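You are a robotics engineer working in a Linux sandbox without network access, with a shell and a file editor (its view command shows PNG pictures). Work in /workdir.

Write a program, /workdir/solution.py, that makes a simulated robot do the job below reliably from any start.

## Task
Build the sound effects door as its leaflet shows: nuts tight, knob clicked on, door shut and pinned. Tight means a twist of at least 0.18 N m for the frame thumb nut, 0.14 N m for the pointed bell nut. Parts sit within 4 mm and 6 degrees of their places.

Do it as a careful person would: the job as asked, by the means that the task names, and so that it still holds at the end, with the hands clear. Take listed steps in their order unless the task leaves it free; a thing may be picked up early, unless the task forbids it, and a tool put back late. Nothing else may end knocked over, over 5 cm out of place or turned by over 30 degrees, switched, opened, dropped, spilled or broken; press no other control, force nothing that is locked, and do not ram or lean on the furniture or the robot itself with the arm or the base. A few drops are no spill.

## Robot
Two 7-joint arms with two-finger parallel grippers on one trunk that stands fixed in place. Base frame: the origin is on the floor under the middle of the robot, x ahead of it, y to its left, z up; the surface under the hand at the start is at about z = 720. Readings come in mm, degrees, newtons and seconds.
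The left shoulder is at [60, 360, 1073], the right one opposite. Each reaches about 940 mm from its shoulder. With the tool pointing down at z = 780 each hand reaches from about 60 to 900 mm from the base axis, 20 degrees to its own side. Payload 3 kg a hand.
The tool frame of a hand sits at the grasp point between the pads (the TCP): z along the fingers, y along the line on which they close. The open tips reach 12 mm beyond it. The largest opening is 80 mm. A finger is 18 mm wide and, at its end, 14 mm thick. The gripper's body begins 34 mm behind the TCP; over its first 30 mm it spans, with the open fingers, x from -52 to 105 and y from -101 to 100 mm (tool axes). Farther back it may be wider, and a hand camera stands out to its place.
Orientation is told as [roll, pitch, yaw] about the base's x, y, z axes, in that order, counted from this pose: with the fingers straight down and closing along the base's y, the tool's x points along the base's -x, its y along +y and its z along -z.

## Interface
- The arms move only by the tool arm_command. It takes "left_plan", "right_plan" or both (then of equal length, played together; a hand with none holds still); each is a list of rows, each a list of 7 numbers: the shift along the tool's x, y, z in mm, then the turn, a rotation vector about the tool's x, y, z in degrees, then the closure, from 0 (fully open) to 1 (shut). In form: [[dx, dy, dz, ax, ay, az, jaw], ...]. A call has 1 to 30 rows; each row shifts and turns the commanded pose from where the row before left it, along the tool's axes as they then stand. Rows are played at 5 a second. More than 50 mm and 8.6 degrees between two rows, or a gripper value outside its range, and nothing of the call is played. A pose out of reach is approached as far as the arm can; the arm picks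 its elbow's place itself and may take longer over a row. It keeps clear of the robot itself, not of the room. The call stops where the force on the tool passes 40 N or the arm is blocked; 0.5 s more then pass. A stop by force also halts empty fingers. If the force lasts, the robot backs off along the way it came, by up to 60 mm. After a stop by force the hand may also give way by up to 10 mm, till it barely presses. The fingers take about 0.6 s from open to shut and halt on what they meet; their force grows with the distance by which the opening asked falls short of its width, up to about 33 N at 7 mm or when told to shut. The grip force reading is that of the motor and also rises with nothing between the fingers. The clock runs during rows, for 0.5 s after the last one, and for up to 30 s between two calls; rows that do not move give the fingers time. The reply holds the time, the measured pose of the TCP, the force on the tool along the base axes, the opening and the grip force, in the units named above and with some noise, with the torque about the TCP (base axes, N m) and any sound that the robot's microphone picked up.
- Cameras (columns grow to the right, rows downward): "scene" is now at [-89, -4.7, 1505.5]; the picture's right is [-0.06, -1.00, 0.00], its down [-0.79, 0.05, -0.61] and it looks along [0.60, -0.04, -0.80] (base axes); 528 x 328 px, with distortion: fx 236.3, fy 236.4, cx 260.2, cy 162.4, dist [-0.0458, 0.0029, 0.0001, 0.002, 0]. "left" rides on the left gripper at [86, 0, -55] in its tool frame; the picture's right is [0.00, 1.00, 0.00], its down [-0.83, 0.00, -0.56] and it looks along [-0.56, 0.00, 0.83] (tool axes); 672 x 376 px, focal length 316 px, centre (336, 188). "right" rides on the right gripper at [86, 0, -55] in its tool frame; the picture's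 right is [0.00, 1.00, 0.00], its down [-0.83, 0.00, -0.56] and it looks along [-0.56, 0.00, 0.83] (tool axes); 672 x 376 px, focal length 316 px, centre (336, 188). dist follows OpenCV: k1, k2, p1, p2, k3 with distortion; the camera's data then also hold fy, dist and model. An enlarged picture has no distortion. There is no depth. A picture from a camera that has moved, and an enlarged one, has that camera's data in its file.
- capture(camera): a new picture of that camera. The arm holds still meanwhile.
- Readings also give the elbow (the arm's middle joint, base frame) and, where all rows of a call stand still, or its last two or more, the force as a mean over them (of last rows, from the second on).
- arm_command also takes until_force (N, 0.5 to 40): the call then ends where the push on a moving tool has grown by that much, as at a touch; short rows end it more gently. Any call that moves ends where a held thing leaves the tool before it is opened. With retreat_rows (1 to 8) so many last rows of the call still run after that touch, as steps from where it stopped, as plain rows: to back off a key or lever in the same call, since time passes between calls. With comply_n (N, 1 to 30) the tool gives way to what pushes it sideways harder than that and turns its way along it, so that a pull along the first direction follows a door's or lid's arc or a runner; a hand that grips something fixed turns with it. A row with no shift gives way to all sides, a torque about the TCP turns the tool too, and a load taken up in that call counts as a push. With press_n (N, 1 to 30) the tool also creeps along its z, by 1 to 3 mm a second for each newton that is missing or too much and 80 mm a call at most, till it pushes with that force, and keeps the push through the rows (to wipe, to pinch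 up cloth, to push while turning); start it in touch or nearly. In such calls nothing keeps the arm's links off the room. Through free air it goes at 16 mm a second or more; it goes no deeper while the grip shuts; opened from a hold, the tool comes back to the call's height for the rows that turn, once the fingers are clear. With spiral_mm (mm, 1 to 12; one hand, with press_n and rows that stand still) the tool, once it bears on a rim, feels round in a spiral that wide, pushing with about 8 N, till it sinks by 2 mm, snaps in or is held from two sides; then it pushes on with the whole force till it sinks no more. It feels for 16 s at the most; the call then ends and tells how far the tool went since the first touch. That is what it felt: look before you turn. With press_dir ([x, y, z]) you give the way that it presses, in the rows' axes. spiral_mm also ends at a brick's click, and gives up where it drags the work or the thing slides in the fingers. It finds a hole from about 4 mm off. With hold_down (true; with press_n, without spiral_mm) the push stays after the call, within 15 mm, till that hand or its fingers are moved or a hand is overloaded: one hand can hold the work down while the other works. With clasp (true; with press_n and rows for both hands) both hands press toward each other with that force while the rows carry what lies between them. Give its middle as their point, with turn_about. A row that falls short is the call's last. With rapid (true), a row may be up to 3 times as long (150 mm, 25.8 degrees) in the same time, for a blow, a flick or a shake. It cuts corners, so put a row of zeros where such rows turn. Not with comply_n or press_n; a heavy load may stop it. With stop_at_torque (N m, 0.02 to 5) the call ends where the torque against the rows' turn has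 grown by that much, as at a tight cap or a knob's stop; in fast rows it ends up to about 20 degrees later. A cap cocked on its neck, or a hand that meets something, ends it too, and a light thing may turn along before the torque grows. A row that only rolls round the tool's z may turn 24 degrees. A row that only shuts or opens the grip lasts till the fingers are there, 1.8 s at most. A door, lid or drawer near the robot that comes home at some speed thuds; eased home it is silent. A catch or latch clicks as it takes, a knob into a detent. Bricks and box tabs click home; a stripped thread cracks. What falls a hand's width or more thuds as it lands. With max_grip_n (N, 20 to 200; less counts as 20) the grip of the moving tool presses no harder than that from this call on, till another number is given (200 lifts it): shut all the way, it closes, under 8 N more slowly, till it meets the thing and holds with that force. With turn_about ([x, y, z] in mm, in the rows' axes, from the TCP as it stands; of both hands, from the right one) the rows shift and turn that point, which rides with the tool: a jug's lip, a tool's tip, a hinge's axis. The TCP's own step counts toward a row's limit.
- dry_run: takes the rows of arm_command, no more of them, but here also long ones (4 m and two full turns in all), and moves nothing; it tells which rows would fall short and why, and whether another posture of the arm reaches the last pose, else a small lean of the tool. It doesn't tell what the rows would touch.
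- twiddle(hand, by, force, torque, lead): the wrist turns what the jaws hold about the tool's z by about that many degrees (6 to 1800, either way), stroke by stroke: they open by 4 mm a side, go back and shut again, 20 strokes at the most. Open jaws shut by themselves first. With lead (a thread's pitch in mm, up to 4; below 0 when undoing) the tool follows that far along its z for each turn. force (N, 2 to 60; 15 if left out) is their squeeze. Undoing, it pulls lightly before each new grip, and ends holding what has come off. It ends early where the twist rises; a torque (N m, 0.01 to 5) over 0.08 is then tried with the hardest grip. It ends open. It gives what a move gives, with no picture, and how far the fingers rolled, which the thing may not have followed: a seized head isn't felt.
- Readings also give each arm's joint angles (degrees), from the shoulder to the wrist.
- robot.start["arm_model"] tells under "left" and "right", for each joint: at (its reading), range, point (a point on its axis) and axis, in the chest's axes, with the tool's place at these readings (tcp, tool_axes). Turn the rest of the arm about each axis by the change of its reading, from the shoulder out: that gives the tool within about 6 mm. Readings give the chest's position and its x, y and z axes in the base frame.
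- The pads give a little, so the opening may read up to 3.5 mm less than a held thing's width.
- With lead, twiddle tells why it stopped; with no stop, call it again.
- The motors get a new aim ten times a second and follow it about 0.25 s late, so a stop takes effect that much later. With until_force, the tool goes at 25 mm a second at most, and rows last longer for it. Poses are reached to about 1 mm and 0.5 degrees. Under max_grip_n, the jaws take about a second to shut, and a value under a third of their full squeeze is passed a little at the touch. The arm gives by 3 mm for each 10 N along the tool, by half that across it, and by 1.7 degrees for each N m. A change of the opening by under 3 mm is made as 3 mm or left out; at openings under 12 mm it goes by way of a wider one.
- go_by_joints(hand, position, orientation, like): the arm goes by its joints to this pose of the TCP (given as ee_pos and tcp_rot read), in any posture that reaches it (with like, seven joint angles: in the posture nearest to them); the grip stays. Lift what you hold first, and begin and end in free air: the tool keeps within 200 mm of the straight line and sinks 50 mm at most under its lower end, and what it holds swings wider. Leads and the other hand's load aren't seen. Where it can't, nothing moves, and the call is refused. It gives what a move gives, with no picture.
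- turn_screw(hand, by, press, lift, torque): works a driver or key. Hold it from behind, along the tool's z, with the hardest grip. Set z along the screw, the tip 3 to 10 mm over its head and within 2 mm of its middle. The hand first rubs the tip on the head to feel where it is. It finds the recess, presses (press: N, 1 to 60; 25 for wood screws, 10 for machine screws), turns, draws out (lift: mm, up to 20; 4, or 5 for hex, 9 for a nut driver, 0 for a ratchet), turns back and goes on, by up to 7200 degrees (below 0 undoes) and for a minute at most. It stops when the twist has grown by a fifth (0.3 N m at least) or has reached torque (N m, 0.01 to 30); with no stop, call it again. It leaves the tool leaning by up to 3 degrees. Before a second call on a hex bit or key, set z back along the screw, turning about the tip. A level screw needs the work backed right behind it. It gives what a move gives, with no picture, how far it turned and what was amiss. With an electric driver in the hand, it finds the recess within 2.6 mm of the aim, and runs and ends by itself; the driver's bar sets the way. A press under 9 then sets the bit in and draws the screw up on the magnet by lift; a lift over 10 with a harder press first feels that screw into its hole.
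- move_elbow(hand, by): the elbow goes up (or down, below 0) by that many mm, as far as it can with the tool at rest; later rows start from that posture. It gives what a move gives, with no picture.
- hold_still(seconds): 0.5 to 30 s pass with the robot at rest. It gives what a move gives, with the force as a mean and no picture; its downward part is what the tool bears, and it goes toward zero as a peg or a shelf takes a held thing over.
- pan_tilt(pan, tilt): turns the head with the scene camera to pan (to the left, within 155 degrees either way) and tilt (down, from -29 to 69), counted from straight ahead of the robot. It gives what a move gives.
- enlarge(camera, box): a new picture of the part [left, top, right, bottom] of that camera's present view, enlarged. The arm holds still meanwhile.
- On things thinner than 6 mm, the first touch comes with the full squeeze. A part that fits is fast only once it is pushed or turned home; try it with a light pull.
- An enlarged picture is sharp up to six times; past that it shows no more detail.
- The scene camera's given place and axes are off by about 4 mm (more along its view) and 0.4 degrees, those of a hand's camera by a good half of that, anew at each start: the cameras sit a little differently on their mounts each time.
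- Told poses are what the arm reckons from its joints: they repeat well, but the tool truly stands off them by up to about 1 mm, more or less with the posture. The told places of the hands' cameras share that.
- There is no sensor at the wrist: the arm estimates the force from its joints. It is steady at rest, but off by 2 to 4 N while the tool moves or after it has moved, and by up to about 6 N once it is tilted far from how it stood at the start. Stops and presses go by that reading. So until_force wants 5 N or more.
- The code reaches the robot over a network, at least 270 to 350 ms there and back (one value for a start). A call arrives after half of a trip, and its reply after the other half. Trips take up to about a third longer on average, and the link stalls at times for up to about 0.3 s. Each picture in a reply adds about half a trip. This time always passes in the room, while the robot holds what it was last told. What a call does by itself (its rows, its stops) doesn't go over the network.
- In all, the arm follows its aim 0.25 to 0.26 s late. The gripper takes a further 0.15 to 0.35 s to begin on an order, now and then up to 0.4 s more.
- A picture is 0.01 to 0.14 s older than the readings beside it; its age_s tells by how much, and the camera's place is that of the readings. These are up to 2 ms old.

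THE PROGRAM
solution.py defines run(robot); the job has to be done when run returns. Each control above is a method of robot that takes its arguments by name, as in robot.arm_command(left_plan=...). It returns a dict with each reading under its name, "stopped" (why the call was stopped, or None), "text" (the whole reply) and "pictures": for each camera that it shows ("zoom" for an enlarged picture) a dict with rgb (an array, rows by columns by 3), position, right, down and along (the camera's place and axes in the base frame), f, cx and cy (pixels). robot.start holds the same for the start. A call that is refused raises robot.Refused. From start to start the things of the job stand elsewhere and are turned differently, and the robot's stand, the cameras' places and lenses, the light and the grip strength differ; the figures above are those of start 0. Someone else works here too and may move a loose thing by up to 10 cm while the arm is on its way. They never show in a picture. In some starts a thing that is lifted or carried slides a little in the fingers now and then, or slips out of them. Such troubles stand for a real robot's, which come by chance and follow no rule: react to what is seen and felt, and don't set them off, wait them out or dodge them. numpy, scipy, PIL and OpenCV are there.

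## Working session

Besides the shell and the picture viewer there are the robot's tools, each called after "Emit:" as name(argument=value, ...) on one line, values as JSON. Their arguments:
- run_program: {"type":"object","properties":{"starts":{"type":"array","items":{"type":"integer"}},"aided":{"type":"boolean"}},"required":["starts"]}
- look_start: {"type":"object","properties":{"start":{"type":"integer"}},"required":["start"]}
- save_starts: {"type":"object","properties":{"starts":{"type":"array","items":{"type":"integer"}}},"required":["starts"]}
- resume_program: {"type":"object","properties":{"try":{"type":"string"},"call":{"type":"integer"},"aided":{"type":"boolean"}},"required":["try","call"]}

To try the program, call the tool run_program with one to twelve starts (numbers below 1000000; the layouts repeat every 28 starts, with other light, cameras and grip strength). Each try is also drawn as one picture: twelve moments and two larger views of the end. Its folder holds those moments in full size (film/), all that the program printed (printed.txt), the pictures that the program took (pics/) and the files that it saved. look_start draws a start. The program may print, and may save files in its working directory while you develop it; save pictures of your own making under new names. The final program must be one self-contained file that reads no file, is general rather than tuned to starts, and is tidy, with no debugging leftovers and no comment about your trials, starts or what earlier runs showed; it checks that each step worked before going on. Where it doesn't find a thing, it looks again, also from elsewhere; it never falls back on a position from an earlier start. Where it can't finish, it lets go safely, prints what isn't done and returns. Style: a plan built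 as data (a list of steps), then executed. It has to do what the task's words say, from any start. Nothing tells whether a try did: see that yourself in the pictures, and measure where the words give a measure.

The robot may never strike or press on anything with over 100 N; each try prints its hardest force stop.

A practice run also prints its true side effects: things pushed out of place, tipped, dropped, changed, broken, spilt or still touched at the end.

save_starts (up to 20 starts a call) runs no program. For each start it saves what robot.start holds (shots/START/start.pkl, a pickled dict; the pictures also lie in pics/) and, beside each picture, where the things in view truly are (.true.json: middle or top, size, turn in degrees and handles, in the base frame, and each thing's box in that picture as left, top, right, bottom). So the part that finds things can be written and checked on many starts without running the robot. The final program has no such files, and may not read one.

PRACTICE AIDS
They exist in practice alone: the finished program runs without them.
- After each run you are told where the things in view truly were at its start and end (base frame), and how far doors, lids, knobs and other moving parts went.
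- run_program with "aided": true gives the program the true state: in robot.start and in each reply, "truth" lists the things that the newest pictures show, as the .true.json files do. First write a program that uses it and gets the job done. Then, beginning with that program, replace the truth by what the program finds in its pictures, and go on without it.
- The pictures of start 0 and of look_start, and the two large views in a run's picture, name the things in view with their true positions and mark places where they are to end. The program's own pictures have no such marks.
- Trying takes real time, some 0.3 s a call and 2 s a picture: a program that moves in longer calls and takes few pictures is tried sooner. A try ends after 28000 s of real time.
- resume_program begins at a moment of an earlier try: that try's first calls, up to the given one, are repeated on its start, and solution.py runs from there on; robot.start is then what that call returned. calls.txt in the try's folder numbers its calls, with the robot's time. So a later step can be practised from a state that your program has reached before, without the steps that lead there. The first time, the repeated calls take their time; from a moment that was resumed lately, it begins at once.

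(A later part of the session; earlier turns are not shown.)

```bash
cd /workdir; cat dev/lib.py dev/lg.py dev/pp.py dev/harness.py; cat src/30_parts.py | sed -n 1,202p
```

```text
exec(open('/workdir/dev/env.py').read())
class Fake:
    def __init__(s): s.start=start(0); s.n=0
def load(run):
    return pickle.load(open(sorted(glob.glob(f'/workdir/runs/{run}*'))[0]+'/dev.pkl','rb'))
def cell_at(S):
    f=Fake(); f.start={**f.start,**S['readings']}; c=Cell(f); set_state(c,S); return c
def pics_of(m):
    P=[unpack(d) for d in m['pictures']]
    for a in P:
        for b in P:
            if np.allclose(a.stance,b.stance): a.stance=b.stance
    return P
def draw(im,p,c,names,col):
    solids=[s for t in c.known() for s in t.solids()]+p.blockers
    for n in names:
        t=c[n]
        if t.pose is None: continue
        pts,_,w=t.shape.contour(apply(inv(t.pose),p.eye[:3,3])); pts=apply(t.pose,pts)
        pts=pts[~hidden(pts,p.eye[:3,3],solids)]
        for u,v in p.project(pts)[::2]:
            if 0<=u<im.shape[1]-1 and 0<=v<im.shape[0]-1: im[int(round(v)),int(round(u))]=col
def show(D,ids,out='v/a.png',cols=2,scale=1,only=None):
    I={}
    for i in ids:
        m=D['meas'][i]; a,b=cell_at(m['state']),cell_at(m['after'])
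        for k,d in enumerate(m['pictures']):
            if only and k not in only: continue
            p=unpack(d); im=p.rgb.copy(); draw(im,p,a,m['things'],(255,0,0)); draw(im,p,b,m['things'],(0,255,0)); I[f'm{i}.{k} {p.camera}']=dict(rgb=im)
    sheet(I,list(I),out,cols,True,scale)
def plot(c,extra=(),out='v/a.png',marks=()):
    sets=[(c.room().points[:-1],(0,0,0))]+[(skin(every(a.solids(j)),14),col) for a,j,col in extra]+list(marks)
    im=np.full((520,1200,3),255,np.uint8); k=.42
    if c.table and hasattr(c.table,'margins'): sets.append((c.table.grid[np.abs(c.table.margins-60)<3],(0,200,200)))
    for P,col in sets:
        for u,v in((330-k*P[:,1],510-k*P[:,0]),(700+k*P[:,0],510-k*(P[:,2]-600))):
            ok=(u>0)&(u<1199)&(v>0)&(v<519); im[v[ok].astype(int),u[ok].astype(int)]=col
    cv2.imwrite(out,im)
B,G,Rd=(255,0,0),(0,160,0),(0,0,255)
def refind(D,i):
    f=D['finds'][i]; c=cell_at(f['state']); p=unpack(f['pic']); p.lens=f['lens']; p.eye=p.stance@p.lens; S=Search(p)
    return c,S,f,sightings(c,S,c[f['thing']],f['rests'],f['middle'],f['radius'],f.get('lean',0))
import pickle,glob,sys
d=pickle.load(open(glob.glob(f'/workdir/runs/{sys.argv[1]}*')[0]+'/dev.pkl','rb'))
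lo,hi=int(sys.argv[2]),int(sys.argv[3]) if len(sys.argv)>3 else 10**6
for n,c,kw,r in d['log']:
    if lo<=n<=hi and c not in('capture','enlarge'):
        for h in 'left','right':
            if h+'_plan' in kw or kw.get('hand')==h:
                print(n,c[:7],h[0],len(kw.get(h+'_plan',[])),r.get('clock'),*[r.get(h+'_'+k) for k in('ee_pos','tcp_rot','grip_width','grip_force','ft_force','ft_torque')],{k:v for k,v in kw.items() if not k.endswith('plan') and k not in('hand','like','position','orientation')} or '')
import sys,glob,cv2,numpy as np
d=glob.glob(f'/workdir/runs/{sys.argv[1]}*')[0]; ims=[]
for n in sys.argv[3:]:
    f=min(glob.glob(f'{d}/pics/*.png'),key=lambda f:abs(int(f.split('/')[-1].split('_')[0])-int(n)-.1)); im=cv2.resize(cv2.imread(f),(448,251)); cv2.putText(im,f.split('/')[-1][:-4],(3,14),0,.5,(0,0,255),1); ims.append(im)
k=int(sys.argv[2]); ims+=[0*ims[0]]*(-len(ims)%k)
cv2.imwrite('/workdir/v/a.png',np.vstack([np.hstack(ims[i:i+k]) for i in range(0,len(ims),k)]))


# ======== development harness
import resource, pickle, time, zlib, base64, os, traceback, builtins
np.set_printoptions(precision=2,suppress=True,linewidth=170)
RESUME=None
LOG=[]; HEAD=[]
def log(*a):
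    LOG.append(' '.join(map(str,a)))
    if LIVE: open('log.txt','a').write(LOG[-1]+'\n')
LIVE=[]
def head(*a): log(*a); HEAD.append(' '.join(map(str,a)))
class Logged:
    def __init__(s,robot,n=0):
        s._r=robot; s.start=robot.start; s.Refused=robot.Refused; s.log=[]; s.n=n; s.truth={}; s.clock=0; s.note(robot.start)
    def note(s,r):
        s.clock=r.get('clock',s.clock)
        if r.get('truth'): s.last_truth=r['truth']
        for t in r.get('truth') or []:
            k=t['name']
            if k=='frame thumb nut':
                s.nuts=[q for q in getattr(s,'nuts',[]) if np.linalg.norm(np.subtract(q['centre'],t['centre']))>20]+[t]
            s.truth[k]=t
    def __getattr__(s,n):
        if n in('nuts','last_truth'): raise AttributeError(n)
        def f(**kw):
            s.n+=1
            try: r=getattr(s._r,n)(**kw)
            except s._r.Refused as e:
                head(f'  [{s.n}] REFUSED {n}: {e}'); raise
            s.log.append((s.n,n,kw,{k:v for k,v in r.items() if k not in('pictures',)})); s.note(r)
            extra=[l for l in r.get('text','').split('\n') if not l.startswith(('left_','right_','clock','chest','head pan','stops so far','left joints allow','right joints allow'))]
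            if n not in('capture','enlarge') and (extra or r.get('stopped') or 'until_force' in kw):
                h='left' if 'left_plan' in kw or kw.get('hand')=='left' else 'right'
                if extra or r.get('stopped') or np.linalg.norm(r[h+'_ft_force'])>5: log(f'  [{s.n}] {n} {h} F={r[h+"_ft_force"]} z={r[h+"_ee_pos"][2]} w={r[h+"_grip_width"]} stopped={(r.get("stopped") or "").replace("the force on the tool changed by as much as until_force asks","TOUCH")[:110]}',*[e for e in extra if str(r.get('stopped')) not in e])
            return r
        return f
TRUE={'door plinth':'plinth','hinge post':'hinge post','latch post':'latch post','small door':'door','lintel':'lintel','bell dome':'dome','locking pin':'pin','china door knob':'knob','frame thumb nut':'nut','pointed bell nut':'bell nut','slotted door rest':'door rest','door leaflet':'leaflet','pin block':'pin block'}
def true_poses(things):
    out={}
    for t in things:
        n=TRUE.get(t['name'])
        if n is None: continue
        x,y,z=t['centre']; T=shift(x,y,720)@turn(Z,t['yaw'])
        if n=='nut': n='second nut' if 'first nut' in out else 'first nut'
        if n=='door': T=T@shift(-2.2,11,0)
        if n=='pin': T=T@turn(Z,90)
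        out[n]=T@LAID_OUT['thumb nut' if n.endswith('t nut') or n.endswith('d nut') else n]
    return out
def hull_bare(cell):
    from scipy.spatial import Delaunay
    D=Delaunay(np.vstack([t.points()[::10,:2] for t in cell.known()]))
    cell.table=Table.__new__(Table); cell.table.clutter=np.zeros((0,3)); cell.table.margin=lambda p:np.where(D.find_simplex(p[...,:2])>=0,100,0)
def wtxt(w): return '>'.join(f'{s.arm.side[0]}{s.grip.tilt:.0f}'+(f'@{s.grip.tool[2,3]:.0f}' if s.grip.tool[2,3]>40 or s.grip.tool[2,3]<0 else '') for s in (w.stands if w.meetings else w.stands[:1]))+f' {w.cost:.1f}'
THING_KEYS=('shape','skin','symmetries','fitted_by','body')
def get_state(c):
    return dict(things={n:({k:v for k,v in t.__dict__.items() if k not in THING_KEYS},t.fitted_by and PLAN.index(t.fitted_by)) for n,t in c.things.items()},
                arms=[(a.jaw,a.lens,a.load and a.load.name,a.in_hand,a.grip and a.grip.tool) for a in c.arms],
                readings={k:v for k,v in c.readings.items() if k not in('pictures','truth','text')},n=c.robot.n,
                table=c.table and (c.table.clutter,c.table.margins),
                extra={k:v for k,v in c.__dict__.items() if k not in('robot','readings','arms','things','table','done')},ndone=len(c.done))
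def set_state(c,S):
    for n,(d,k) in S['things'].items(): c[n].__dict__.update(d); c[n].fitted_by=None if k is None else PLAN[k]
    for a,(j,l,n,h,g) in zip(c.arms,S['arms']):
        a.jaw,a.lens,a.load,a.in_hand=j,l,n and c[n],h
        if n: a.grip=min(grips_for(c[n].kind),key=lambda q:np.abs(q.tool-g).sum())
    if S['table']:
        t=c.table=Table.__new__(Table); t.clutter,t.margins=S['table']
        x,y=np.indices(t.CELLS)*t.CELL+t.CORNER[:,None,None]; t.grid=np.dstack([x,y,0*x+TABLE_Z])
    c.__dict__.update(S.get('extra',{})); c.done=PLAN[:S.get('ndone',0)]
def pack(p):
    d={k:v for k,v in p.__dict__.items() if k not in('_smooth','rgb') and not k.startswith('_')}; d['jpg']=cv2.imencode('.jpg',np.uint8(p.rgb),[1,97,cv2.IMWRITE_JPEG_SAMPLING_FACTOR,cv2.IMWRITE_JPEG_SAMPLING_FACTOR_444])[1]; return d
def unpack(d):
    p=Picture.__new__(Picture); p.__dict__.update(d); p.rgb=cv2.imdecode(d['jpg'],1); p._smooth={}; return p
def fmt(d): return '['+' '.join('%.1f'%x for x in d)+']'
EXAMS=[]; MEAS=[]; STATES={}; FINDS=[]; CELL=[]
def wrap(owner,name):
    def deco(f):
        old=owner[name] if isinstance(owner,dict) else getattr(owner,name)
        new=lambda *a,**k:f(old,*a,**k)
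        owner.__setitem__(name,new) if isinstance(owner,dict) else setattr(owner,name,new)
    return deco
def truth_of(c,name):
    k={v:k for k,v in TRUE.items()}.get(name)
    ts=[c.robot.truth[k]] if k in c.robot.truth else getattr(c.robot,'nuts',[])[-2:] if not k else []
    return ' '.join(f"{t['centre']} yaw {t['yaw']} tilt {t.get('tilt')}" for t in ts)
def instrument():
    g=globals(); last={}; packed={}
    @wrap(Cell,'attempt')
    def _(old,c,*a,**k):
        r=old(c,*a,**k); last['all'].append(r[1]); return r
    @wrap(Cell,'measure')
    def _(old,c,pictures,things,*a,**k):
        S=get_state(c); before=[t.pose for t in things]; hb=[c.holder(t) and c.holder(t).in_hand for t in things]; last['all']=[]
        r=old(c,pictures,things,*a,**k); sh=max(last['all'],key=sum)
        MEAS.append(dict(state=S,after=get_state(c),pictures=[pack(p) for p in pictures],things=[t.name for t in things],shares=sh))
        msg=[]
        for t,b,h,s in zip(things,before,hb,sh):
            d=twist(c.holder(t).in_hand@inv(h)) if h is not None else twist(inv(b)@t.pose)
            if t is things[0] or s<.7 or np.abs(d).max()>1.5 and t.name in('plinth','door'):
                msg.append(f'{t.name}{"*" if h is not None else ""} {s:.2f}'+(' '+fmt(d) if np.abs(d).max()>.95 else ''))
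        log(f'  [{c.robot.n}] m{len(MEAS)-1} {pictures[0].camera[0]}{len(pictures)}',' | '.join(msg),'UNSEEN' if r else '')
        return r
    @wrap(g,'sightings')
    def _(old,c,search,t,rests,middle,radius,lean=0):
        S=get_state(c); r=old(c,search,t,rests,middle,radius,lean); p=search.picture
        if not hasattr(p,'_packed'): p._packed=pack(p)
        FINDS.append(dict(state=S,pic=p._packed,lens=p.lens,thing=t.name,rests=rests,middle=middle,radius=radius,lean=lean,found=r[:4],truth=getattr(c.robot,'last_truth',None)))
        o=[s for s,P,_ in r if P is not None and r[0][1] is not None and (gap(P,r[0][1])[0]>10 or t.kind in('plinth','door','pin') and angle_between(P[:3,0]+P[:3,2],r[0][1][:3,0]+r[0][1][:3,2])>20)]
        if radius!=130 or r[0][1] is not None and np.linalg.norm(apply(r[0][1],t.centre)-t.middle())>8: log(f'  [{c.robot.n}] f{len(FINDS)-1} {p.camera} {t.name} {r[0][0]:.2f}/{max(o,default=0):.2f}',r[0][1] is not None and fmt(apply(r[0][1],t.skin).mean(axis=0)),truth_of(c,t.name))
        return r
    @wrap(g,'fetch')
    def _(old,c,part,way): log(f'  fetch {part.name} {wtxt(way)}'); return old(c,part,way)
    @wrap(Arm,'travel')
    def _(old,a,goal,*x,**k):
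        old(a,goal,*x,**k); cl=a.cell.room().clearance(a.link_solids(a.joints),60)[0]
        if cl<25: log('  links clear',cl.round(),'dev',(a.joints-goal).round())
    @wrap(Fitting,'enter')
    def _(old,f,*a):
        r=old(f,*a); log('  height %.1f'%f.height()); return r
    @wrap(g,'persist')
    def _(old,c,action,st):
        label=action.__name__.split('_')[0]+' '+st.part
        if RESUME and label in RESUME_DONE and action is not bring_within_reach: return
        if RESUME and action is bring_within_reach and 'fit '+st.part in RESUME_DONE: return
        mark(c,label); first=[RESUME and RESUME_STATE.pop('recover',0)]
        def act(c,st):
            if first.pop() if first else 0: raise Trouble('resumed')
            return action(c,st)
        old(c,act,st); DONE.append(label)
        if action is fit_part: log('  seat error',fmt(twist(inv(st.seat(c))@c[st.part].pose)),truth_of(c,st.part))
    @wrap(g,'recover')
    def _(old,c,*a,**k):
        mark(c,f'recover {c.robot.n}'); return old(c,*a,**k)
    @wrap(g,'find_kit')
    def _(old,c):
        CELL.append(c)
        if RESUME: set_state(c,RESUME_STATE); c.done=[]; g['choose_ajar']=lambda c:0; return
        old(c); log('lenses',*[fmt(twist(inv(LENS)@a.lens)) for a in c.arms],fmt(twist(c.scene_lens)),'clutter',len(c.table.clutter))
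    @wrap(g,'weigh')
    def _(old,c,t,pose,rest,pictures,searches):
        r=old(c,t,pose,rest,pictures,searches); last.setdefault('cases',[]).append(r); last['pics']=pictures; return r
    @wrap(g,'examine')
    def _(old,c,t,pose):
        last['cases']=[]; last['pics']=[]; S=get_state(c); t0=time.process_time(); r=old(c,t,pose); cs=best_first(last['cases'])
        EXAMS.append(dict(state=S,after=get_state(c),thing=t.name,pose=pose,pictures=[pack(p) for p in last['pics']],cases=cs,truth=getattr(c.robot,'last_truth',None)))
        desc=lambda q:f"{q[0]:.2f} {'free' if q[2] is None else 'rest'} {fmt(apply(q[1],t.centre))} up {q[1][2,:3].round(2)}"
        rival=[q for q in cs if abs(q[1][2,2]-cs[0][1][2,2])>.3 or t.kind not in ROUND+('lintel',) and gap(q[1],cs[0][1])[1]>15]
        log(f'  [{c.robot.n}] x{len(EXAMS)-1} EXAMINE {t.name}',*map(desc,cs[:1]),'| rival',*map(desc,rival[:1]),'| true',truth_of(c,t.name),'%.0fs'%(time.process_time()-t0)); return r
    g['print']=lambda *a:head(f'[{CELL[0].robot.n}]',*a)
DONE=[]; HOOKS=[]
def mark(c,label):
    STATES[label]={**get_state(c),'done':list(DONE)}
    if not label.startswith('bring'): log(f'== {label} call {c.robot.n} t={c.robot.clock:.0f} cpu={time.process_time():.0f} mem={resource.getrusage(0).ru_maxrss//1000}')
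real_run=run
def run(robot):
    global RESUME_STATE,RESUME_DONE
    LIVE.append(1); instrument(); r=Logged(robot); [h(robot) for h in HOOKS]
    if RESUME:
        S=RESUME_STATE=pickle.loads(zlib.decompress(base64.b64decode(RESUME))); RESUME_DONE=S['done']; DONE.extend(S['done']); r.n=S['n']
        r.start={**S['readings'],**robot.start,'arm_model':S['readings']['arm_model'],'pictures':{'scene':S['scene']}}
    try: real_run(r)
    except Exception: head(traceback.format_exc(-3))
    finally:
        if CELL: mark(CELL[0],'end')
        sc=dict(r.start['pictures']['scene']); sc['rgb']=np.zeros_like(sc['rgb'])
        pickle.dump(dict(meas=MEAS,states=STATES,log=r.log,finds=FINDS,exams=EXAMS,scene=sc),open('dev.pkl','wb'))
        open('log.txt','w').write('\n'.join(LOG)+'\n'); builtins.print('\n'.join(h[:150] for h in HEAD[-6:]))


# ---------------------------------------------------------------- the kit

SOCKET_X, SOCKET_Y = 70.0, 16.1
PLINTH_HEIGHT, POST_HEIGHT, TENON_LENGTH, STUD_TOP = 40.0, 165.2, 32.0, 195.2
PINTLE = np.array([6.0, -22.5, 23.8])
KNUCKLE = np.array([-63.3, -14.55, 20.15])
HINGE_SPACING = 94.35
LATCH_EYE = np.array([-4.0, -27.9, 96.15])
HASP_EYE = np.array([66.35, -19.95, 101.5])
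SPINDLE = shift(30.8, -7.85, 58.15) @ turn(X, 90)
DOOR_BACK = 13.85
DOOR_HEIGHT, LINTEL_HEIGHT, PILLAR_TOP, BELL_STUD_TOP = 157.0, 17.8, 39.3, 53.0
PIN_SHANK, PIN_LENGTH = 26.1, 42.0
DOME_SEAT, DOME_HEIGHT = 23.0, 18.4
LEAFLET_PAGE = shift(0, -94.2, 0) @ turn(X, -28.8)


def plinth_shape():
    shape = Shape().box((-115, -62.5, -38), (115, 62.5, 0), 1.4).outline((-45.1, -52.05, 0.5), (45.1, -21.9, 0.5))
    for x in (-SOCKET_X, SOCKET_X):
        shape.outline((x - 10, SOCKET_Y - 10, 0), (x + 10, SOCKET_Y + 10, 0))
    return shape


def post_shape():
    shape = Shape().box((-14, -14, 0), (14, 14, POST_HEIGHT), 1.0)
    shape.box((-9.9, -9.9, -TENON_LENGTH), (9.9, 9.9, 1), 1.0)
    return shape.lathe([(2.9, POST_HEIGHT), (2.9, STUD_TOP - 1.5), (1.7, STUD_TOP)])


def hinge_post_shape():
    shape = post_shape()
    for low, tip in ((0, 20.2), (HINGE_SPACING, 15.2)):
        at = shift(PINTLE + low * Z)
        shape.box((-13, 7.15, -17), (6.9, 8.5, -0.9), at=at).box((-5.8, -4.9, -6.75), (5.8, 8.5, 0), 0.5, at)
        shape.lathe([(2.5, 0), (2.5, tip - 2), (1.3, tip)], at)
    return shape


def latch_post_shape():
    shape = post_shape().box((-23.1, -0.8, 3.8), (-13, 7, 161.4), 0.7).box((-13, -15, 74.3), (6.8, -14, 96.1))
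    at = shift(LATCH_EYE)
    return shape.lathe([(7.75, -8.1), (7.75, 0)], at).ring(4.7, 0, at=at)


def door_shape():
    shape = Shape().box((-52.6, -6, 0), (52.6, 6, DOOR_HEIGHT), 0.7)
    for low in (0, HINGE_SPACING):
        at = shift(KNUCKLE + low * Z)
        shape.lathe([(6.2, 0), (6.2, 11)], at).ring(3.4, 11, at=at).box((13.3, 6.55, 0.8), (44.1, 9, 11.6), at=at)
    at = shift(HASP_EYE)
    shape.lathe([(7.8, -7), (7.8, 0)], at).ring(4.6, 0, at=at).box((26.7, -8, 92), (52, -5, 103.5))
    return shape.lathe([(11, -2.8), (11, 0)], SPINDLE).lathe([(2.75, 0), (2.75, 8.3), (1.75, 9.3)], SPINDLE)


def lintel_shape():
    shape = Shape().box((-98, -14, 0), (98, 14, LINTEL_HEIGHT))
    for x in (-SOCKET_X, SOCKET_X):
        shape.ring(3.8, LINTEL_HEIGHT, at=shift(x, 0, 0))
    shape.lathe([(6.8, LINTEL_HEIGHT), (6.8, PILLAR_TOP - 1), (5.8, PILLAR_TOP)])
    return shape.lathe([(3, PILLAR_TOP), (3, BELL_STUD_TOP - 1.5), (2, BELL_STUD_TOP)]).ring(2, BELL_STUD_TOP)


def dome_shape():
    shape = Shape().lathe([(25, 0), (25, 9.2), (21.1, 14.8), (11.9, 18.4)]).ring(25, 9.2, (1, 0), (0.8, 0.6))
    return shape.ring(11.9, 18.4).ring(3.1, 18.4, crease=2.0)


def rest_shape():
    shape = Shape().box((-40, -30, 0), (40, 30, 7.2), 0.7)
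    return shape.box((-40, -16.6, 7), (40, -6.85, 23.6), 0.7).box((-40, 6.85, 7), (40, 16.6, 23.6), 0.7)


def leaflet_shape():
    shape = Shape().box((-210, 0, 0), (210, 2, 300), at=LEAFLET_PAGE).box((65, -0.1, 12), (190, 0, 81), at=LEAFLET_PAGE)
    return shape.box((-200, 0, 0), (200, 2, 262), at=shift(0, 94, 0) @ turn(X, 10), edges=False)


SHAPES = {
    "plinth": plinth_shape(),
    "hinge post": hinge_post_shape(),
    "latch post": latch_post_shape(),
    "door": door_shape(),
    "lintel": lintel_shape(),
    "thumb nut": Shape().lathe([(7.7, 0), (7.7, 4.2)]).lathe([(12.9, 4.2), (12.9, 15)]).ring(3.05, 15),
    "bell nut": Shape().lathe([(10.75, 0), (10.75, 14.2), (6.7, 20.4), (0.9, 23.5)]),
    "dome": dome_shape(),
    "knob": Shape().lathe([(7.9, 0), (7.9, 12)]).lathe([(10, 12), (13.45, 13.7), (13.45, 22.5), (12.9, 23.8),
                                                        (8.2, 26.5)]),
    "pin": Shape().lathe([(1.4, 0), (2.95, 4), (2.95, PIN_SHANK)]).lathe([(6.87, PIN_SHANK), (6.87, 40.7),
                                                                          (5.6, PIN_LENGTH)]),
    "door rest": rest_shape(),
    "pin block": Shape().box((-18, -18, 0), (18, 18, 30), 1.0).outline((-3.3, -3.3, 30), (3.3, 3.3, 30)),
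    "leaflet": leaflet_shape(),
}
ROUND = ("thumb nut", "bell nut", "dome", "knob", "pin")


def resting(kind, up):
    """A part's pose over the spot of the table on which it rests with this direction up."""
    turned, edges = align(up, Z), SHAPES[kind].edges
    points = apply(turned, np.vstack([edges[:, :3] + edges[:, 12:13] * edges[:, i:i + 3] for i in (6, 9)]))
    low, high = points.min(axis=0), points.max(axis=0)
    return shift(-(low[0] + high[0]) / 2, -(low[1] + high[1]) / 2, -low[2]) @ turned


def on_table(x, y, yaw):
    return shift(x, y, TABLE_Z) @ turn(Z, yaw)


STABLE_UPS = {  # the directions that can point up as a part lies on a level top, the usual one first
    "hinge post": (-Y, X, -X, (0.69, 0.72, 0)),
    "latch post": (-Y, -X, (0.93, 0.36, 0), (0, 0.98, 0.21)),
    "door": (-Y, (0.05, 1, 0)),
    "lintel": (Z, Y, (0.34, 0, -0.94)),
    "thumb nut": (Z, -Z, X),
    "bell nut": (Z, X, (0.84, 0, -0.55)),
    "dome": (Z, -Z),
    "knob": (Z, -Z, X, (0.93, 0, 0.38)),
    "pin": (X, -Z),
}
RESTS = {kind: [resting(kind, up) for up in ups] for kind, ups in STABLE_UPS.items()}
LAID_OUT = ({kind: RESTS.get(kind, [np.eye(4)])[0] for kind in SHAPES}
            | {"plinth": shift(0, 0, PLINTH_HEIGHT), "door": shift(0, 0, 8)})


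class Thing:
    """A part of the kit, or something that stands beside it."""

    def __init__(self, name, kind):
        self.name, self.kind, self.shape = name, kind, SHAPES[kind]
        self.skin = skin(self.shape.solids, 10.0 if kind == "leaflet" else 4.0)
        self.size, self.centre = np.ptp(self.skin, axis=0).max(), self.skin.mean(axis=0)
        spins = 12 if kind in ROUND else {"lintel": 2, "pin block": 4}.get(kind, 1)
        self.symmetries = np.array([turn(Z, 360 * i / spins) for i in range(spins)])
        self.pose, self.rest = None, LAID_OUT[kind]
        self.last_seen = None
        self.fitted_by = None   # the step in which it was put in its place
        self.handy = False      # whether it lies where it can well be fitted from
        self.fast = False       # whether it has been clicked on or turned tight
        self.faint = False      # whether it was once missed although it lay where it was thought to

    def body(self):
        """Some points within its painted body."""
        if self.kind == "leaflet":
            page = itertools.product(range(-200, 201, 40), [0], range(8, 190, 30))
            return apply(LEAFLET_PAGE, [(x, y, z) for x, y, z in page if x < 50 or z > 90])
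        cores = [(at, np.maximum(half - 1.5, 0.1), is_round) for at, half, is_round in self.shape.solids if half[0] > 5]
        return np.random.default_rng(0).permutation(skin(cores, 3.0))[:60]

    def surround(self, rest):
        """Points round it at which the table shows as it rests on a spot."""
        if self.kind == "leaflet":
            beside = [(x, 0, z) for x in (-222, 222) for z in range(20, 150, 30)]
            return apply(LEAFLET_PAGE, beside + [(x, 0, -12) for x in range(-200, 201, 30)])
        outward = np.array([heading(side) for side in range(0, 360, 15)])
        outline = apply(rest, self.skin) * (1, 1, 0)
        rim = outline[np.argmax(outline @ outward.T, axis=0)] + 8 * outward
        lengths = np.r_[0, np.cumsum(np.linalg.norm(np.roll(rim, -1, axis=0) - rim, axis=1))]
        evenly = np.linspace(0, lengths[-1], 25)[:-1]
        return np.transpose([np.interp(evenly, lengths, [*axis, axis[0]]) for axis in rim.T])

    def lose(self):
        self.last_seen, self.pose, self.fitted_by, self.handy = self.middle(), None, None, False

    def spot(self):
        """The spot of the table on which it rests."""
        ground = self.pose @ inv(self.rest)
        return on_table(*ground[:2, 3], azimuth(ground[:3, 0]))

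    def rest_as_it_is(self):
        """Takes it to be loose, and to rest in its present pose on whatever is under it."""
        if self.kind in ROUND:
            self.pose = self.pose @ turn(Z, azimuth(self.pose[2]))
        self.fitted_by, self.rest = None, inv(on_table(*self.middle()[:2], 0)) @ self.pose

    def spin(self, symmetry):
        """Counts its axes anew; it stays as it is."""
        self.pose, self.rest = self.pose @ symmetry, self.rest @ symmetry

    def yaws(self, rest, step):
        """The turns about the vertical that make a difference to it as it rests."""
        if abs(rest[2, 2]) < 0.99:
            return np.arange(0, 360, step)
        return np.arange(0, 360 / len(self.symmetries), 90 if self.kind in ROUND else step)

    @property
    def firm(self):
        """Whether it stays where it is when a part falls against it."""
        return self.kind not in RESTS or bool(self.fitted_by)

    def solids(self):
        return self.shape.placed(self.pose)

    def points(self):
        return apply(self.pose, self.skin)

    def middle(self):
        return apply(self.pose, self.centre)
```

```bash
cd /workdir; wc -l runs/034_start80/log.txt; grep -n -i "trouble\|nut" runs/034_start80/log.txt | cut -c1-220 | head -120
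```

```text
289 runs/034_start80/log.txt
8:  [12] f7 scene first nut 0.98/0.98 [715.6 413.5 727.7] [717.0, 418.0, 727.0] yaw 42.0 tilt 0 [735.0, 208.0, 727.0] yaw 155.0 tilt 0
9:  [12] f8 scene second nut 0.98/0.34 [733.6 203.2 727.7] [717.0, 418.0, 727.0] yaw 42.0 tilt 0 [735.0, 208.0, 727.0] yaw 155.0 tilt 0
10:  [12] f9 scene bell nut 1.00/0.70 [480.0 307.1 731.4] [481.0, 310.0, 731.0] yaw -50.0 tilt 0
16:  [42] f15 left first nut 0.94/0.00 [716.7 418.7 728.0] [717.0, 418.0, 727.0] yaw 42.0 tilt 0 [735.0, 208.0, 727.0] yaw 155.0 tilt 0
17:  [44] f16 left second nut 0.91/0.58 [735.3 208.6 727.9] [717.0, 418.0, 727.0] yaw 42.0 tilt 0 [735.0, 208.0, 727.0] yaw 155.0 tilt 0
18:  [46] f17 left bell nut 1.00/0.00 [480.9 310.5 731.5] [481.0, 310.0, 731.0] yaw -50.0 tilt 0
34:[107] Trouble with the step 'pin the door': the left arm was stopped: stopped in row 4 (left hand): the force on the tool changed by as much as was asked; the commanded pose now lies on the row's line, as far along as
42:[125] Trouble with the step 'pin the door': the left arm was stopped: stopped in row 4 (left hand): the force on the tool changed by as much as was asked; the commanded pose now lies on the row's line, as far along as
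51:  fetch first nut l0 0.2
52:  [152] m14 l2 first nut 0.94 
53:  [158] m15 l2 first nut* 0.91 
54:  [161] m16 l2 first nut* 0.96 
56:  [167] m17 l2 first nut 0.95 
57:  fetch second nut l25 0.8
58:  [170] m18 l2 second nut 0.77 
59:  [176] m19 l2 second nut* 0.94 
61:[177] Trouble with the step 'tighten a thumb nut on the latch post': the left arm was stopped: stopped in row 13 (left hand): the held thing left the tool; the commanded pose is now the measured one.
64:  [199] f62 scene second nut 0.93/0.89 [755.8 91.6 727.1] [740.0, 475.0, 727.0] yaw 12.0 tilt 0 [754.0, 92.0, 727.0] yaw -137.0 tilt 180
65:  [202] f63 left second nut 0.98/0.93 [752.6 92.2 729.0] [740.0, 475.0, 727.0] yaw 12.0 tilt 0 [754.0, 92.0, 727.0] yaw -137.0 tilt 180
66:  [206] f64 left second nut 0.93/0.86 [753.9 92.2 727.9] [740.0, 475.0, 727.0] yaw 12.0 tilt 0 [754.0, 92.0, 727.0] yaw -137.0 tilt 180
67:  [207] x0 EXAMINE second nut 0.90 rest [751.8 92.2 726.7] up [-0. -0.  1.] | rival 0.89 rest [753.3 92.2 727.4] up [ 0. -0. -1.] | true [740.0, 475.0, 727.0] yaw 12.0 tilt 0 [754.0, 92.0, 727.0] yaw -137.0 tilt 180 7
68:  fetch second nut l14 1.0
69:  [211] m21 l2 second nut 0.72 [2.9 -1.5 0.6 -0.0 -0.0 -0.8] 
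70:  [217] m22 l2 second nut* 0.79 [0.4 0.0 1.6 -0.1 -1.4 0.0] 
71:  [223] m23 l2 second nut* 0.72 [0.8 -0.0 0.7 0.1 -1.8 -0.0] 
73:  [229] m24 l2 second nut 0.91 [-1.5 -0.2 -0.2 -0.0 -0.0 -0.0] 
102:[311] Trouble with the step 'hang the door': the right arm was stopped: right hand out of reach, approached as far as the arm can.
108:[329] Trouble with the step 'hang the door': the right arm was stopped: right hand out of reach, approached as far as the arm can.
150:== fit first nut call 512 t=1319 cpu=325 mem=275
151:  fetch first nut l0 0.6
152:  [516] m59 l2 first nut 0.98 
153:  [522] m60 l2 first nut* 0.89 
154:  [528] m61 l4 first nut* 0.89 | knob 0.00 [0.2 0.1 -2.1 -1.1 0.2 0.3] | pin 0.00 [-2.2 0.8 -0.1 0.5 -0.0 0.9] 
155:  [534] m62 l4 first nut* 0.90 | knob 0.00 | pin 0.00 
163:  [553] m63 l3 first nut 0.95 [-4.8 0.7 2.5 -0.0 -0.8 0.8] 
164:[553] Trouble with the step 'tighten a thumb nut on the hinge post': the first nut is not home.
167:  [569] m65 l2 first nut 0.97 [1.2 0.6 -0.4 -0.5 -0.4 0.5] | latch post 0.00 | knob 0.00 [0.9 0.3 -1.1 -0.6 0.5 -0.2] | pin 0.00 [-0.6 0.1 -1.2 -0.6 -0.6 0.5] 
169:  [577] m66 l2 first nut 1.00 [0.9 0.2 1.0 -0.2 -0.0 -0.7] | door 1.00 [1.0 -1.7 0.6 -0.1 -0.0 -1.0] | knob 0.00 [-0.7 0.8 2.1 1.0 -0.1 0.0] 
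171:== fit second nut call 577 t=1611 cpu=340 mem=282
172:  fetch second nut r0 0.7
173:  [582] m67 r2 second nut 0.81 [-4.7 1.9 0.0 0.0 -0.0 0.9] 
174:  [588] m68 r2 second nut* 0.64 [0.6 -0.0 0.8 0.1 -1.5 -0.0] 
175:  [596] m69 r4 second nut* 0.78 [-2.6 0.0 2.3 0.0 1.3 0.0] 
176:  [602] m70 r4 second nut* 0.82 | hinge post 0.00 | first nut 0.00 [0.2 1.0 -0.9 -0.4 -0.4 0.5] 
188:[628] Trouble with the step 'tighten a thumb nut on the latch post': the second nut does not get tight.
191:  [643] m72 l2 second nut 0.91 [-1.5 -1.0 -1.6 0.4 0.2 0.1] 
202:[666] Trouble with the step 'tighten a thumb nut on the latch post': the second nut does not get tight.
205:  [682] m74 l2 second nut 0.94 [-1.3 -0.7 -1.3 0.3 0.2 0.2] 
216:[704] Trouble with the step 'tighten a thumb nut on the latch post': the second nut does not get tight.
219:  [721] m76 l2 second nut 0.92 [1.2 0.4 -1.3 -0.6 -0.1 0.1] 
230:[743] Trouble with the step 'tighten a thumb nut on the latch post': the second nut does not get tight.
233:  [760] m78 l2 second nut 0.93 [-1.3 -0.7 -1.5 0.6 0.3 0.2] 
244:[782] Trouble with the step 'tighten a thumb nut on the latch post': the second nut does not get tight.
247:  [799] m80 l2 second nut 0.94 [-1.1 -0.9 -1.6 0.3 0.2 -0.2] 
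258:[821] Trouble with the step 'tighten a thumb nut on the latch post': the second nut does not get tight.
261:  [838] m82 l2 second nut 0.92 [-0.9 -0.8 -1.7 0.2 0.2 0.6] 
272:[860] Trouble with the step 'tighten a thumb nut on the latch post': the second nut does not get tight.
275:  [877] m84 l2 second nut 0.94 [-1.4 -0.8 -1.1 0.3 0.2 0.3] 
286:[899] Trouble with the step 'tighten a thumb nut on the latch post': the second nut does not get tight.
287:[899] Stopping: the step 'tighten a thumb nut on the latch post' is given up.
288:[901] Not done: tighten a thumb nut on the latch post; put the dome on; tighten the bell nut.
```

```bash
cd /workdir; grep -n -i "trouble\|nut" runs/034_start78/log.txt | cut -c1-250 | head -50; sed -n 171,188p runs/034_start80/log.txt | cut -c1-250
```

```text
8:  [12] f7 scene first nut 1.00/0.99 [379.0 -78.0 727.6] [572.0, 214.0, 727.0] yaw 130.0 tilt 0 [386.0, -74.0, 727.0] yaw -32.0 tilt 0
9:  [12] f8 scene second nut 0.99/0.23 [566.6 209.3 727.6] [572.0, 214.0, 727.0] yaw 130.0 tilt 0 [386.0, -74.0, 727.0] yaw -32.0 tilt 0
10:  [12] f9 scene bell nut 1.00/0.46 [693.1 -88.2 731.4] [700.0, -82.0, 731.0] yaw 59.0 tilt 0
16:  [41] f15 right first nut 0.89/0.38 [385.5 -73.6 727.8] [572.0, 214.0, 727.0] yaw 130.0 tilt 0 [386.0, -74.0, 727.0] yaw -32.0 tilt 0
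17:  [44] f16 left second nut 0.96/0.00 [571.9 213.4 727.8] [572.0, 214.0, 727.0] yaw 130.0 tilt 0 [386.0, -74.0, 727.0] yaw -32.0 tilt 0
18:  [48] f17 right bell nut 0.81/0.00 [700.3 -81.8 731.3] [700.0, -82.0, 731.0] yaw 59.0 tilt 0
45:  fetch bell nut r25 0.7
46:  [167] m8 r2 bell nut 0.86 
47:  [173] m9 r2 bell nut* 0.81 
48:  [176] m10 r2 bell nut* 0.84 
50:  [182] m11 r2 bell nut 0.88 
117:== fit first nut call 418 t=1025 cpu=186 mem=239
118:  fetch first nut l0 0.6
119:  [422] m42 l2 first nut 0.97 
120:  [428] m43 l2 first nut* 0.92 
122:[429] Trouble with the step 'tighten a thumb nut on the hinge post': the left arm was stopped: stopped in row 16 (left hand): the held thing left the tool; the commanded pose is now the measured one.
126:  [451] f46 scene first nut 0.99/0.89 [486.7 32.6 726.9] [572.0, 214.0, 727.0] yaw 130.0 tilt 0 [507.0, 40.0, 739.0] yaw 176.0 tilt 131
127:  [454] f47 left first nut 0.98/0.89 [485.7 32.1 727.7] [572.0, 214.0, 727.0] yaw 130.0 tilt 0 [507.0, 40.0, 739.0] yaw 176.0 tilt 131
128:  [457] f48 left first nut 0.92/0.88 [486.1 32.1 726.8] [572.0, 214.0, 727.0] yaw 130.0 tilt 0 [507.0, 40.0, 739.0] yaw 176.0 tilt 131
129:  [458] x0 EXAMINE first nut 0.93 rest [485.1 33.1 726.5] up [0. 0. 1.] | rival 0.90 rest [485.8 31.8 727.2] up [-0. -0. -1.] | true [572.0, 214.0, 727.0] yaw 130.0 tilt 0 [507.0, 40.0, 739.0] yaw 176.0 tilt 131 4s
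130:  fetch first nut l0 0.7
131:  [463] m45 l2 first nut 0.82 [-2.2 -1.2 0.9 0.0 0.0 0.0] 
132:  [469] m46 l2 first nut* 0.77 [0.0 -0.1 1.9 0.3 -1.8 0.0] 
133:  [476] m47 l4 first nut* 0.76 [-2.0 0.1 1.8 -0.5 1.2 -0.0] | latch post 0.00 | knob 0.00 [-0.6 -0.4 -1.3 0.2 -0.1 -0.6] | pin 0.00 [-1.7 1.8 -0.8 0.5 -0.0 0.4] 
134:  [482] m48 l4 first nut* 0.76 | latch post 0.00 | knob 0.00 | pin 0.00 
146:[509] Trouble with the step 'tighten a thumb nut on the hinge post': the first nut does not get tight.
150:  [525] m50 l2 first nut 0.91 [-0.6 -0.8 -0.0 0.5 -0.5 1.4] | latch post 0.00 [1.1 0.0 0.2 -0.3 -0.2 -0.2] | door 0.94 [0.9 2.2 0.7 0.3 0.1 1.4] | knob 0.00 [-0.2 -1.5 -3.0 1.1 -0.9 -0.1] | pin 0.00 [-3.3 1.9 0.4 0.6 -0.2 1.4] 
161:[547] Trouble with the step 'tighten a thumb nut on the hinge post': the first nut does not get tight.
169:  [576] m52 l2 first nut 0.83 [-1.0 -0.1 -1.6 -0.1 -0.5 -0.6] | latch post 0.00 | knob 0.00 | pin 0.00 [1.1 -0.4 0.1 -0.2 0.0 -0.6] 
180:[599] Trouble with the step 'tighten a thumb nut on the hinge post': the first nut does not get tight.
184:  [615] m54 l2 first nut 0.92 | latch post 0.00 | knob 0.00 [-0.2 -1.0 -0.7 -0.2 -0.3 -0.3] | pin 0.00 
195:[637] Trouble with the step 'tighten a thumb nut on the hinge post': the first nut does not get tight.
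199:  [653] m56 l2 first nut 0.92 | latch post 0.00 | knob 0.00 [-0.4 -1.3 -1.3 0.2 -0.4 -0.1] | pin 0.00 [-0.3 1.4 0.1 0.7 -1.5 0.4] 
210:[675] Trouble with the step 'tighten a thumb nut on the hinge post': the first nut does not get tight.
214:  [691] m58 l2 first nut 0.93 [-1.0 -0.2 0.2 0.1 -0.4 -0.0] | latch post 0.00 | knob 0.00 [-0.5 -1.0 -0.6 -0.3 -0.0 -0.3] | pin 0.00 [0.8 1.9 -0.3 1.1 -2.0 -0.1] 
225:[713] Trouble with the step 'tighten a thumb nut on the hinge post': the first nut does not get tight.
229:  [729] m60 l2 first nut 0.91 | latch post 0.00 | knob 0.00 [-0.4 -1.1 -0.6 -0.2 0.0 -0.2] | pin 0.00 [0.5 1.6 0.0 1.0 -1.7 -0.1] 
240:[751] Trouble with the step 'tighten a thumb nut on the hinge post': the first nut does not get tight.
241:[751] Stopping: the step 'tighten a thumb nut on the hinge post' is given up.
242:[752] Not done: tighten a thumb nut on the hinge post; tighten a thumb nut on the latch post; put the dome on; tighten the bell nut.
== fit second nut call 577 t=1611 cpu=340 mem=282
  fetch second nut r0 0.7
  [582] m67 r2 second nut 0.81 [-4.7 1.9 0.0 0.0 -0.0 0.9] 
  [588] m68 r2 second nut* 0.64 [0.6 -0.0 0.8 0.1 -1.5 -0.0] 
  [596] m69 r4 second nut* 0.78 [-2.6 0.0 2.3 0.0 1.3 0.0] 
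  [602] m70 r4 second nut* 0.82 | hinge post 0.00 | first nut 0.00 [0.2 1.0 -0.9 -0.4 -0.4 0.5] 
  height 1.8
  [608] twiddle right F=[-2.0, -0.4, 2.0] z=961.9 w=38.2 stopped= fingers rolled: 540.0 strokes: 5
  [610] twiddle right F=[1.1, 1.2, 0.7] z=961.5 w=38.2 stopped= fingers rolled: 540.0 strokes: 5
  [612] twiddle right F=[0.1, -0.1, 2.4] z=959.9 w=38.4 stopped= fingers rolled: 540.0 strokes: 5
  [614] twiddle right F=[0.4, -0.5, 1.3] z=959.8 w=38.4 stopped= fingers rolled: 540.0 strokes: 5
  [616] twiddle right F=[0.0, 0.4, 1.8] z=959.4 w=38.4 stopped= fingers rolled: 540.0 strokes: 5
  [618] twiddle right F=[1.3, 0.1, 0.5] z=960.7 w=38.4 stopped= fingers rolled: 540.0 strokes: 5
  [620] twiddle right F=[0.2, 0.6, 1.0] z=960.1 w=38.4 stopped= fingers rolled: 540.0 strokes: 5
  [622] twiddle right F=[0.3, 1.7, 1.6] z=959.8 w=38.4 stopped= fingers rolled: 540.0 strokes: 5
  [624] twiddle right F=[0.2, 0.0, 1.8] z=960.8 w=38.4 stopped= fingers rolled: 540.0 strokes: 5
  [626] twiddle right F=[-0.2, 0.1, 1.3] z=959.6 w=38.4 stopped= fingers rolled: 540.0 strokes: 5
[628] Trouble with the step 'tighten a thumb nut on the latch post': the second nut does not get tight.
```

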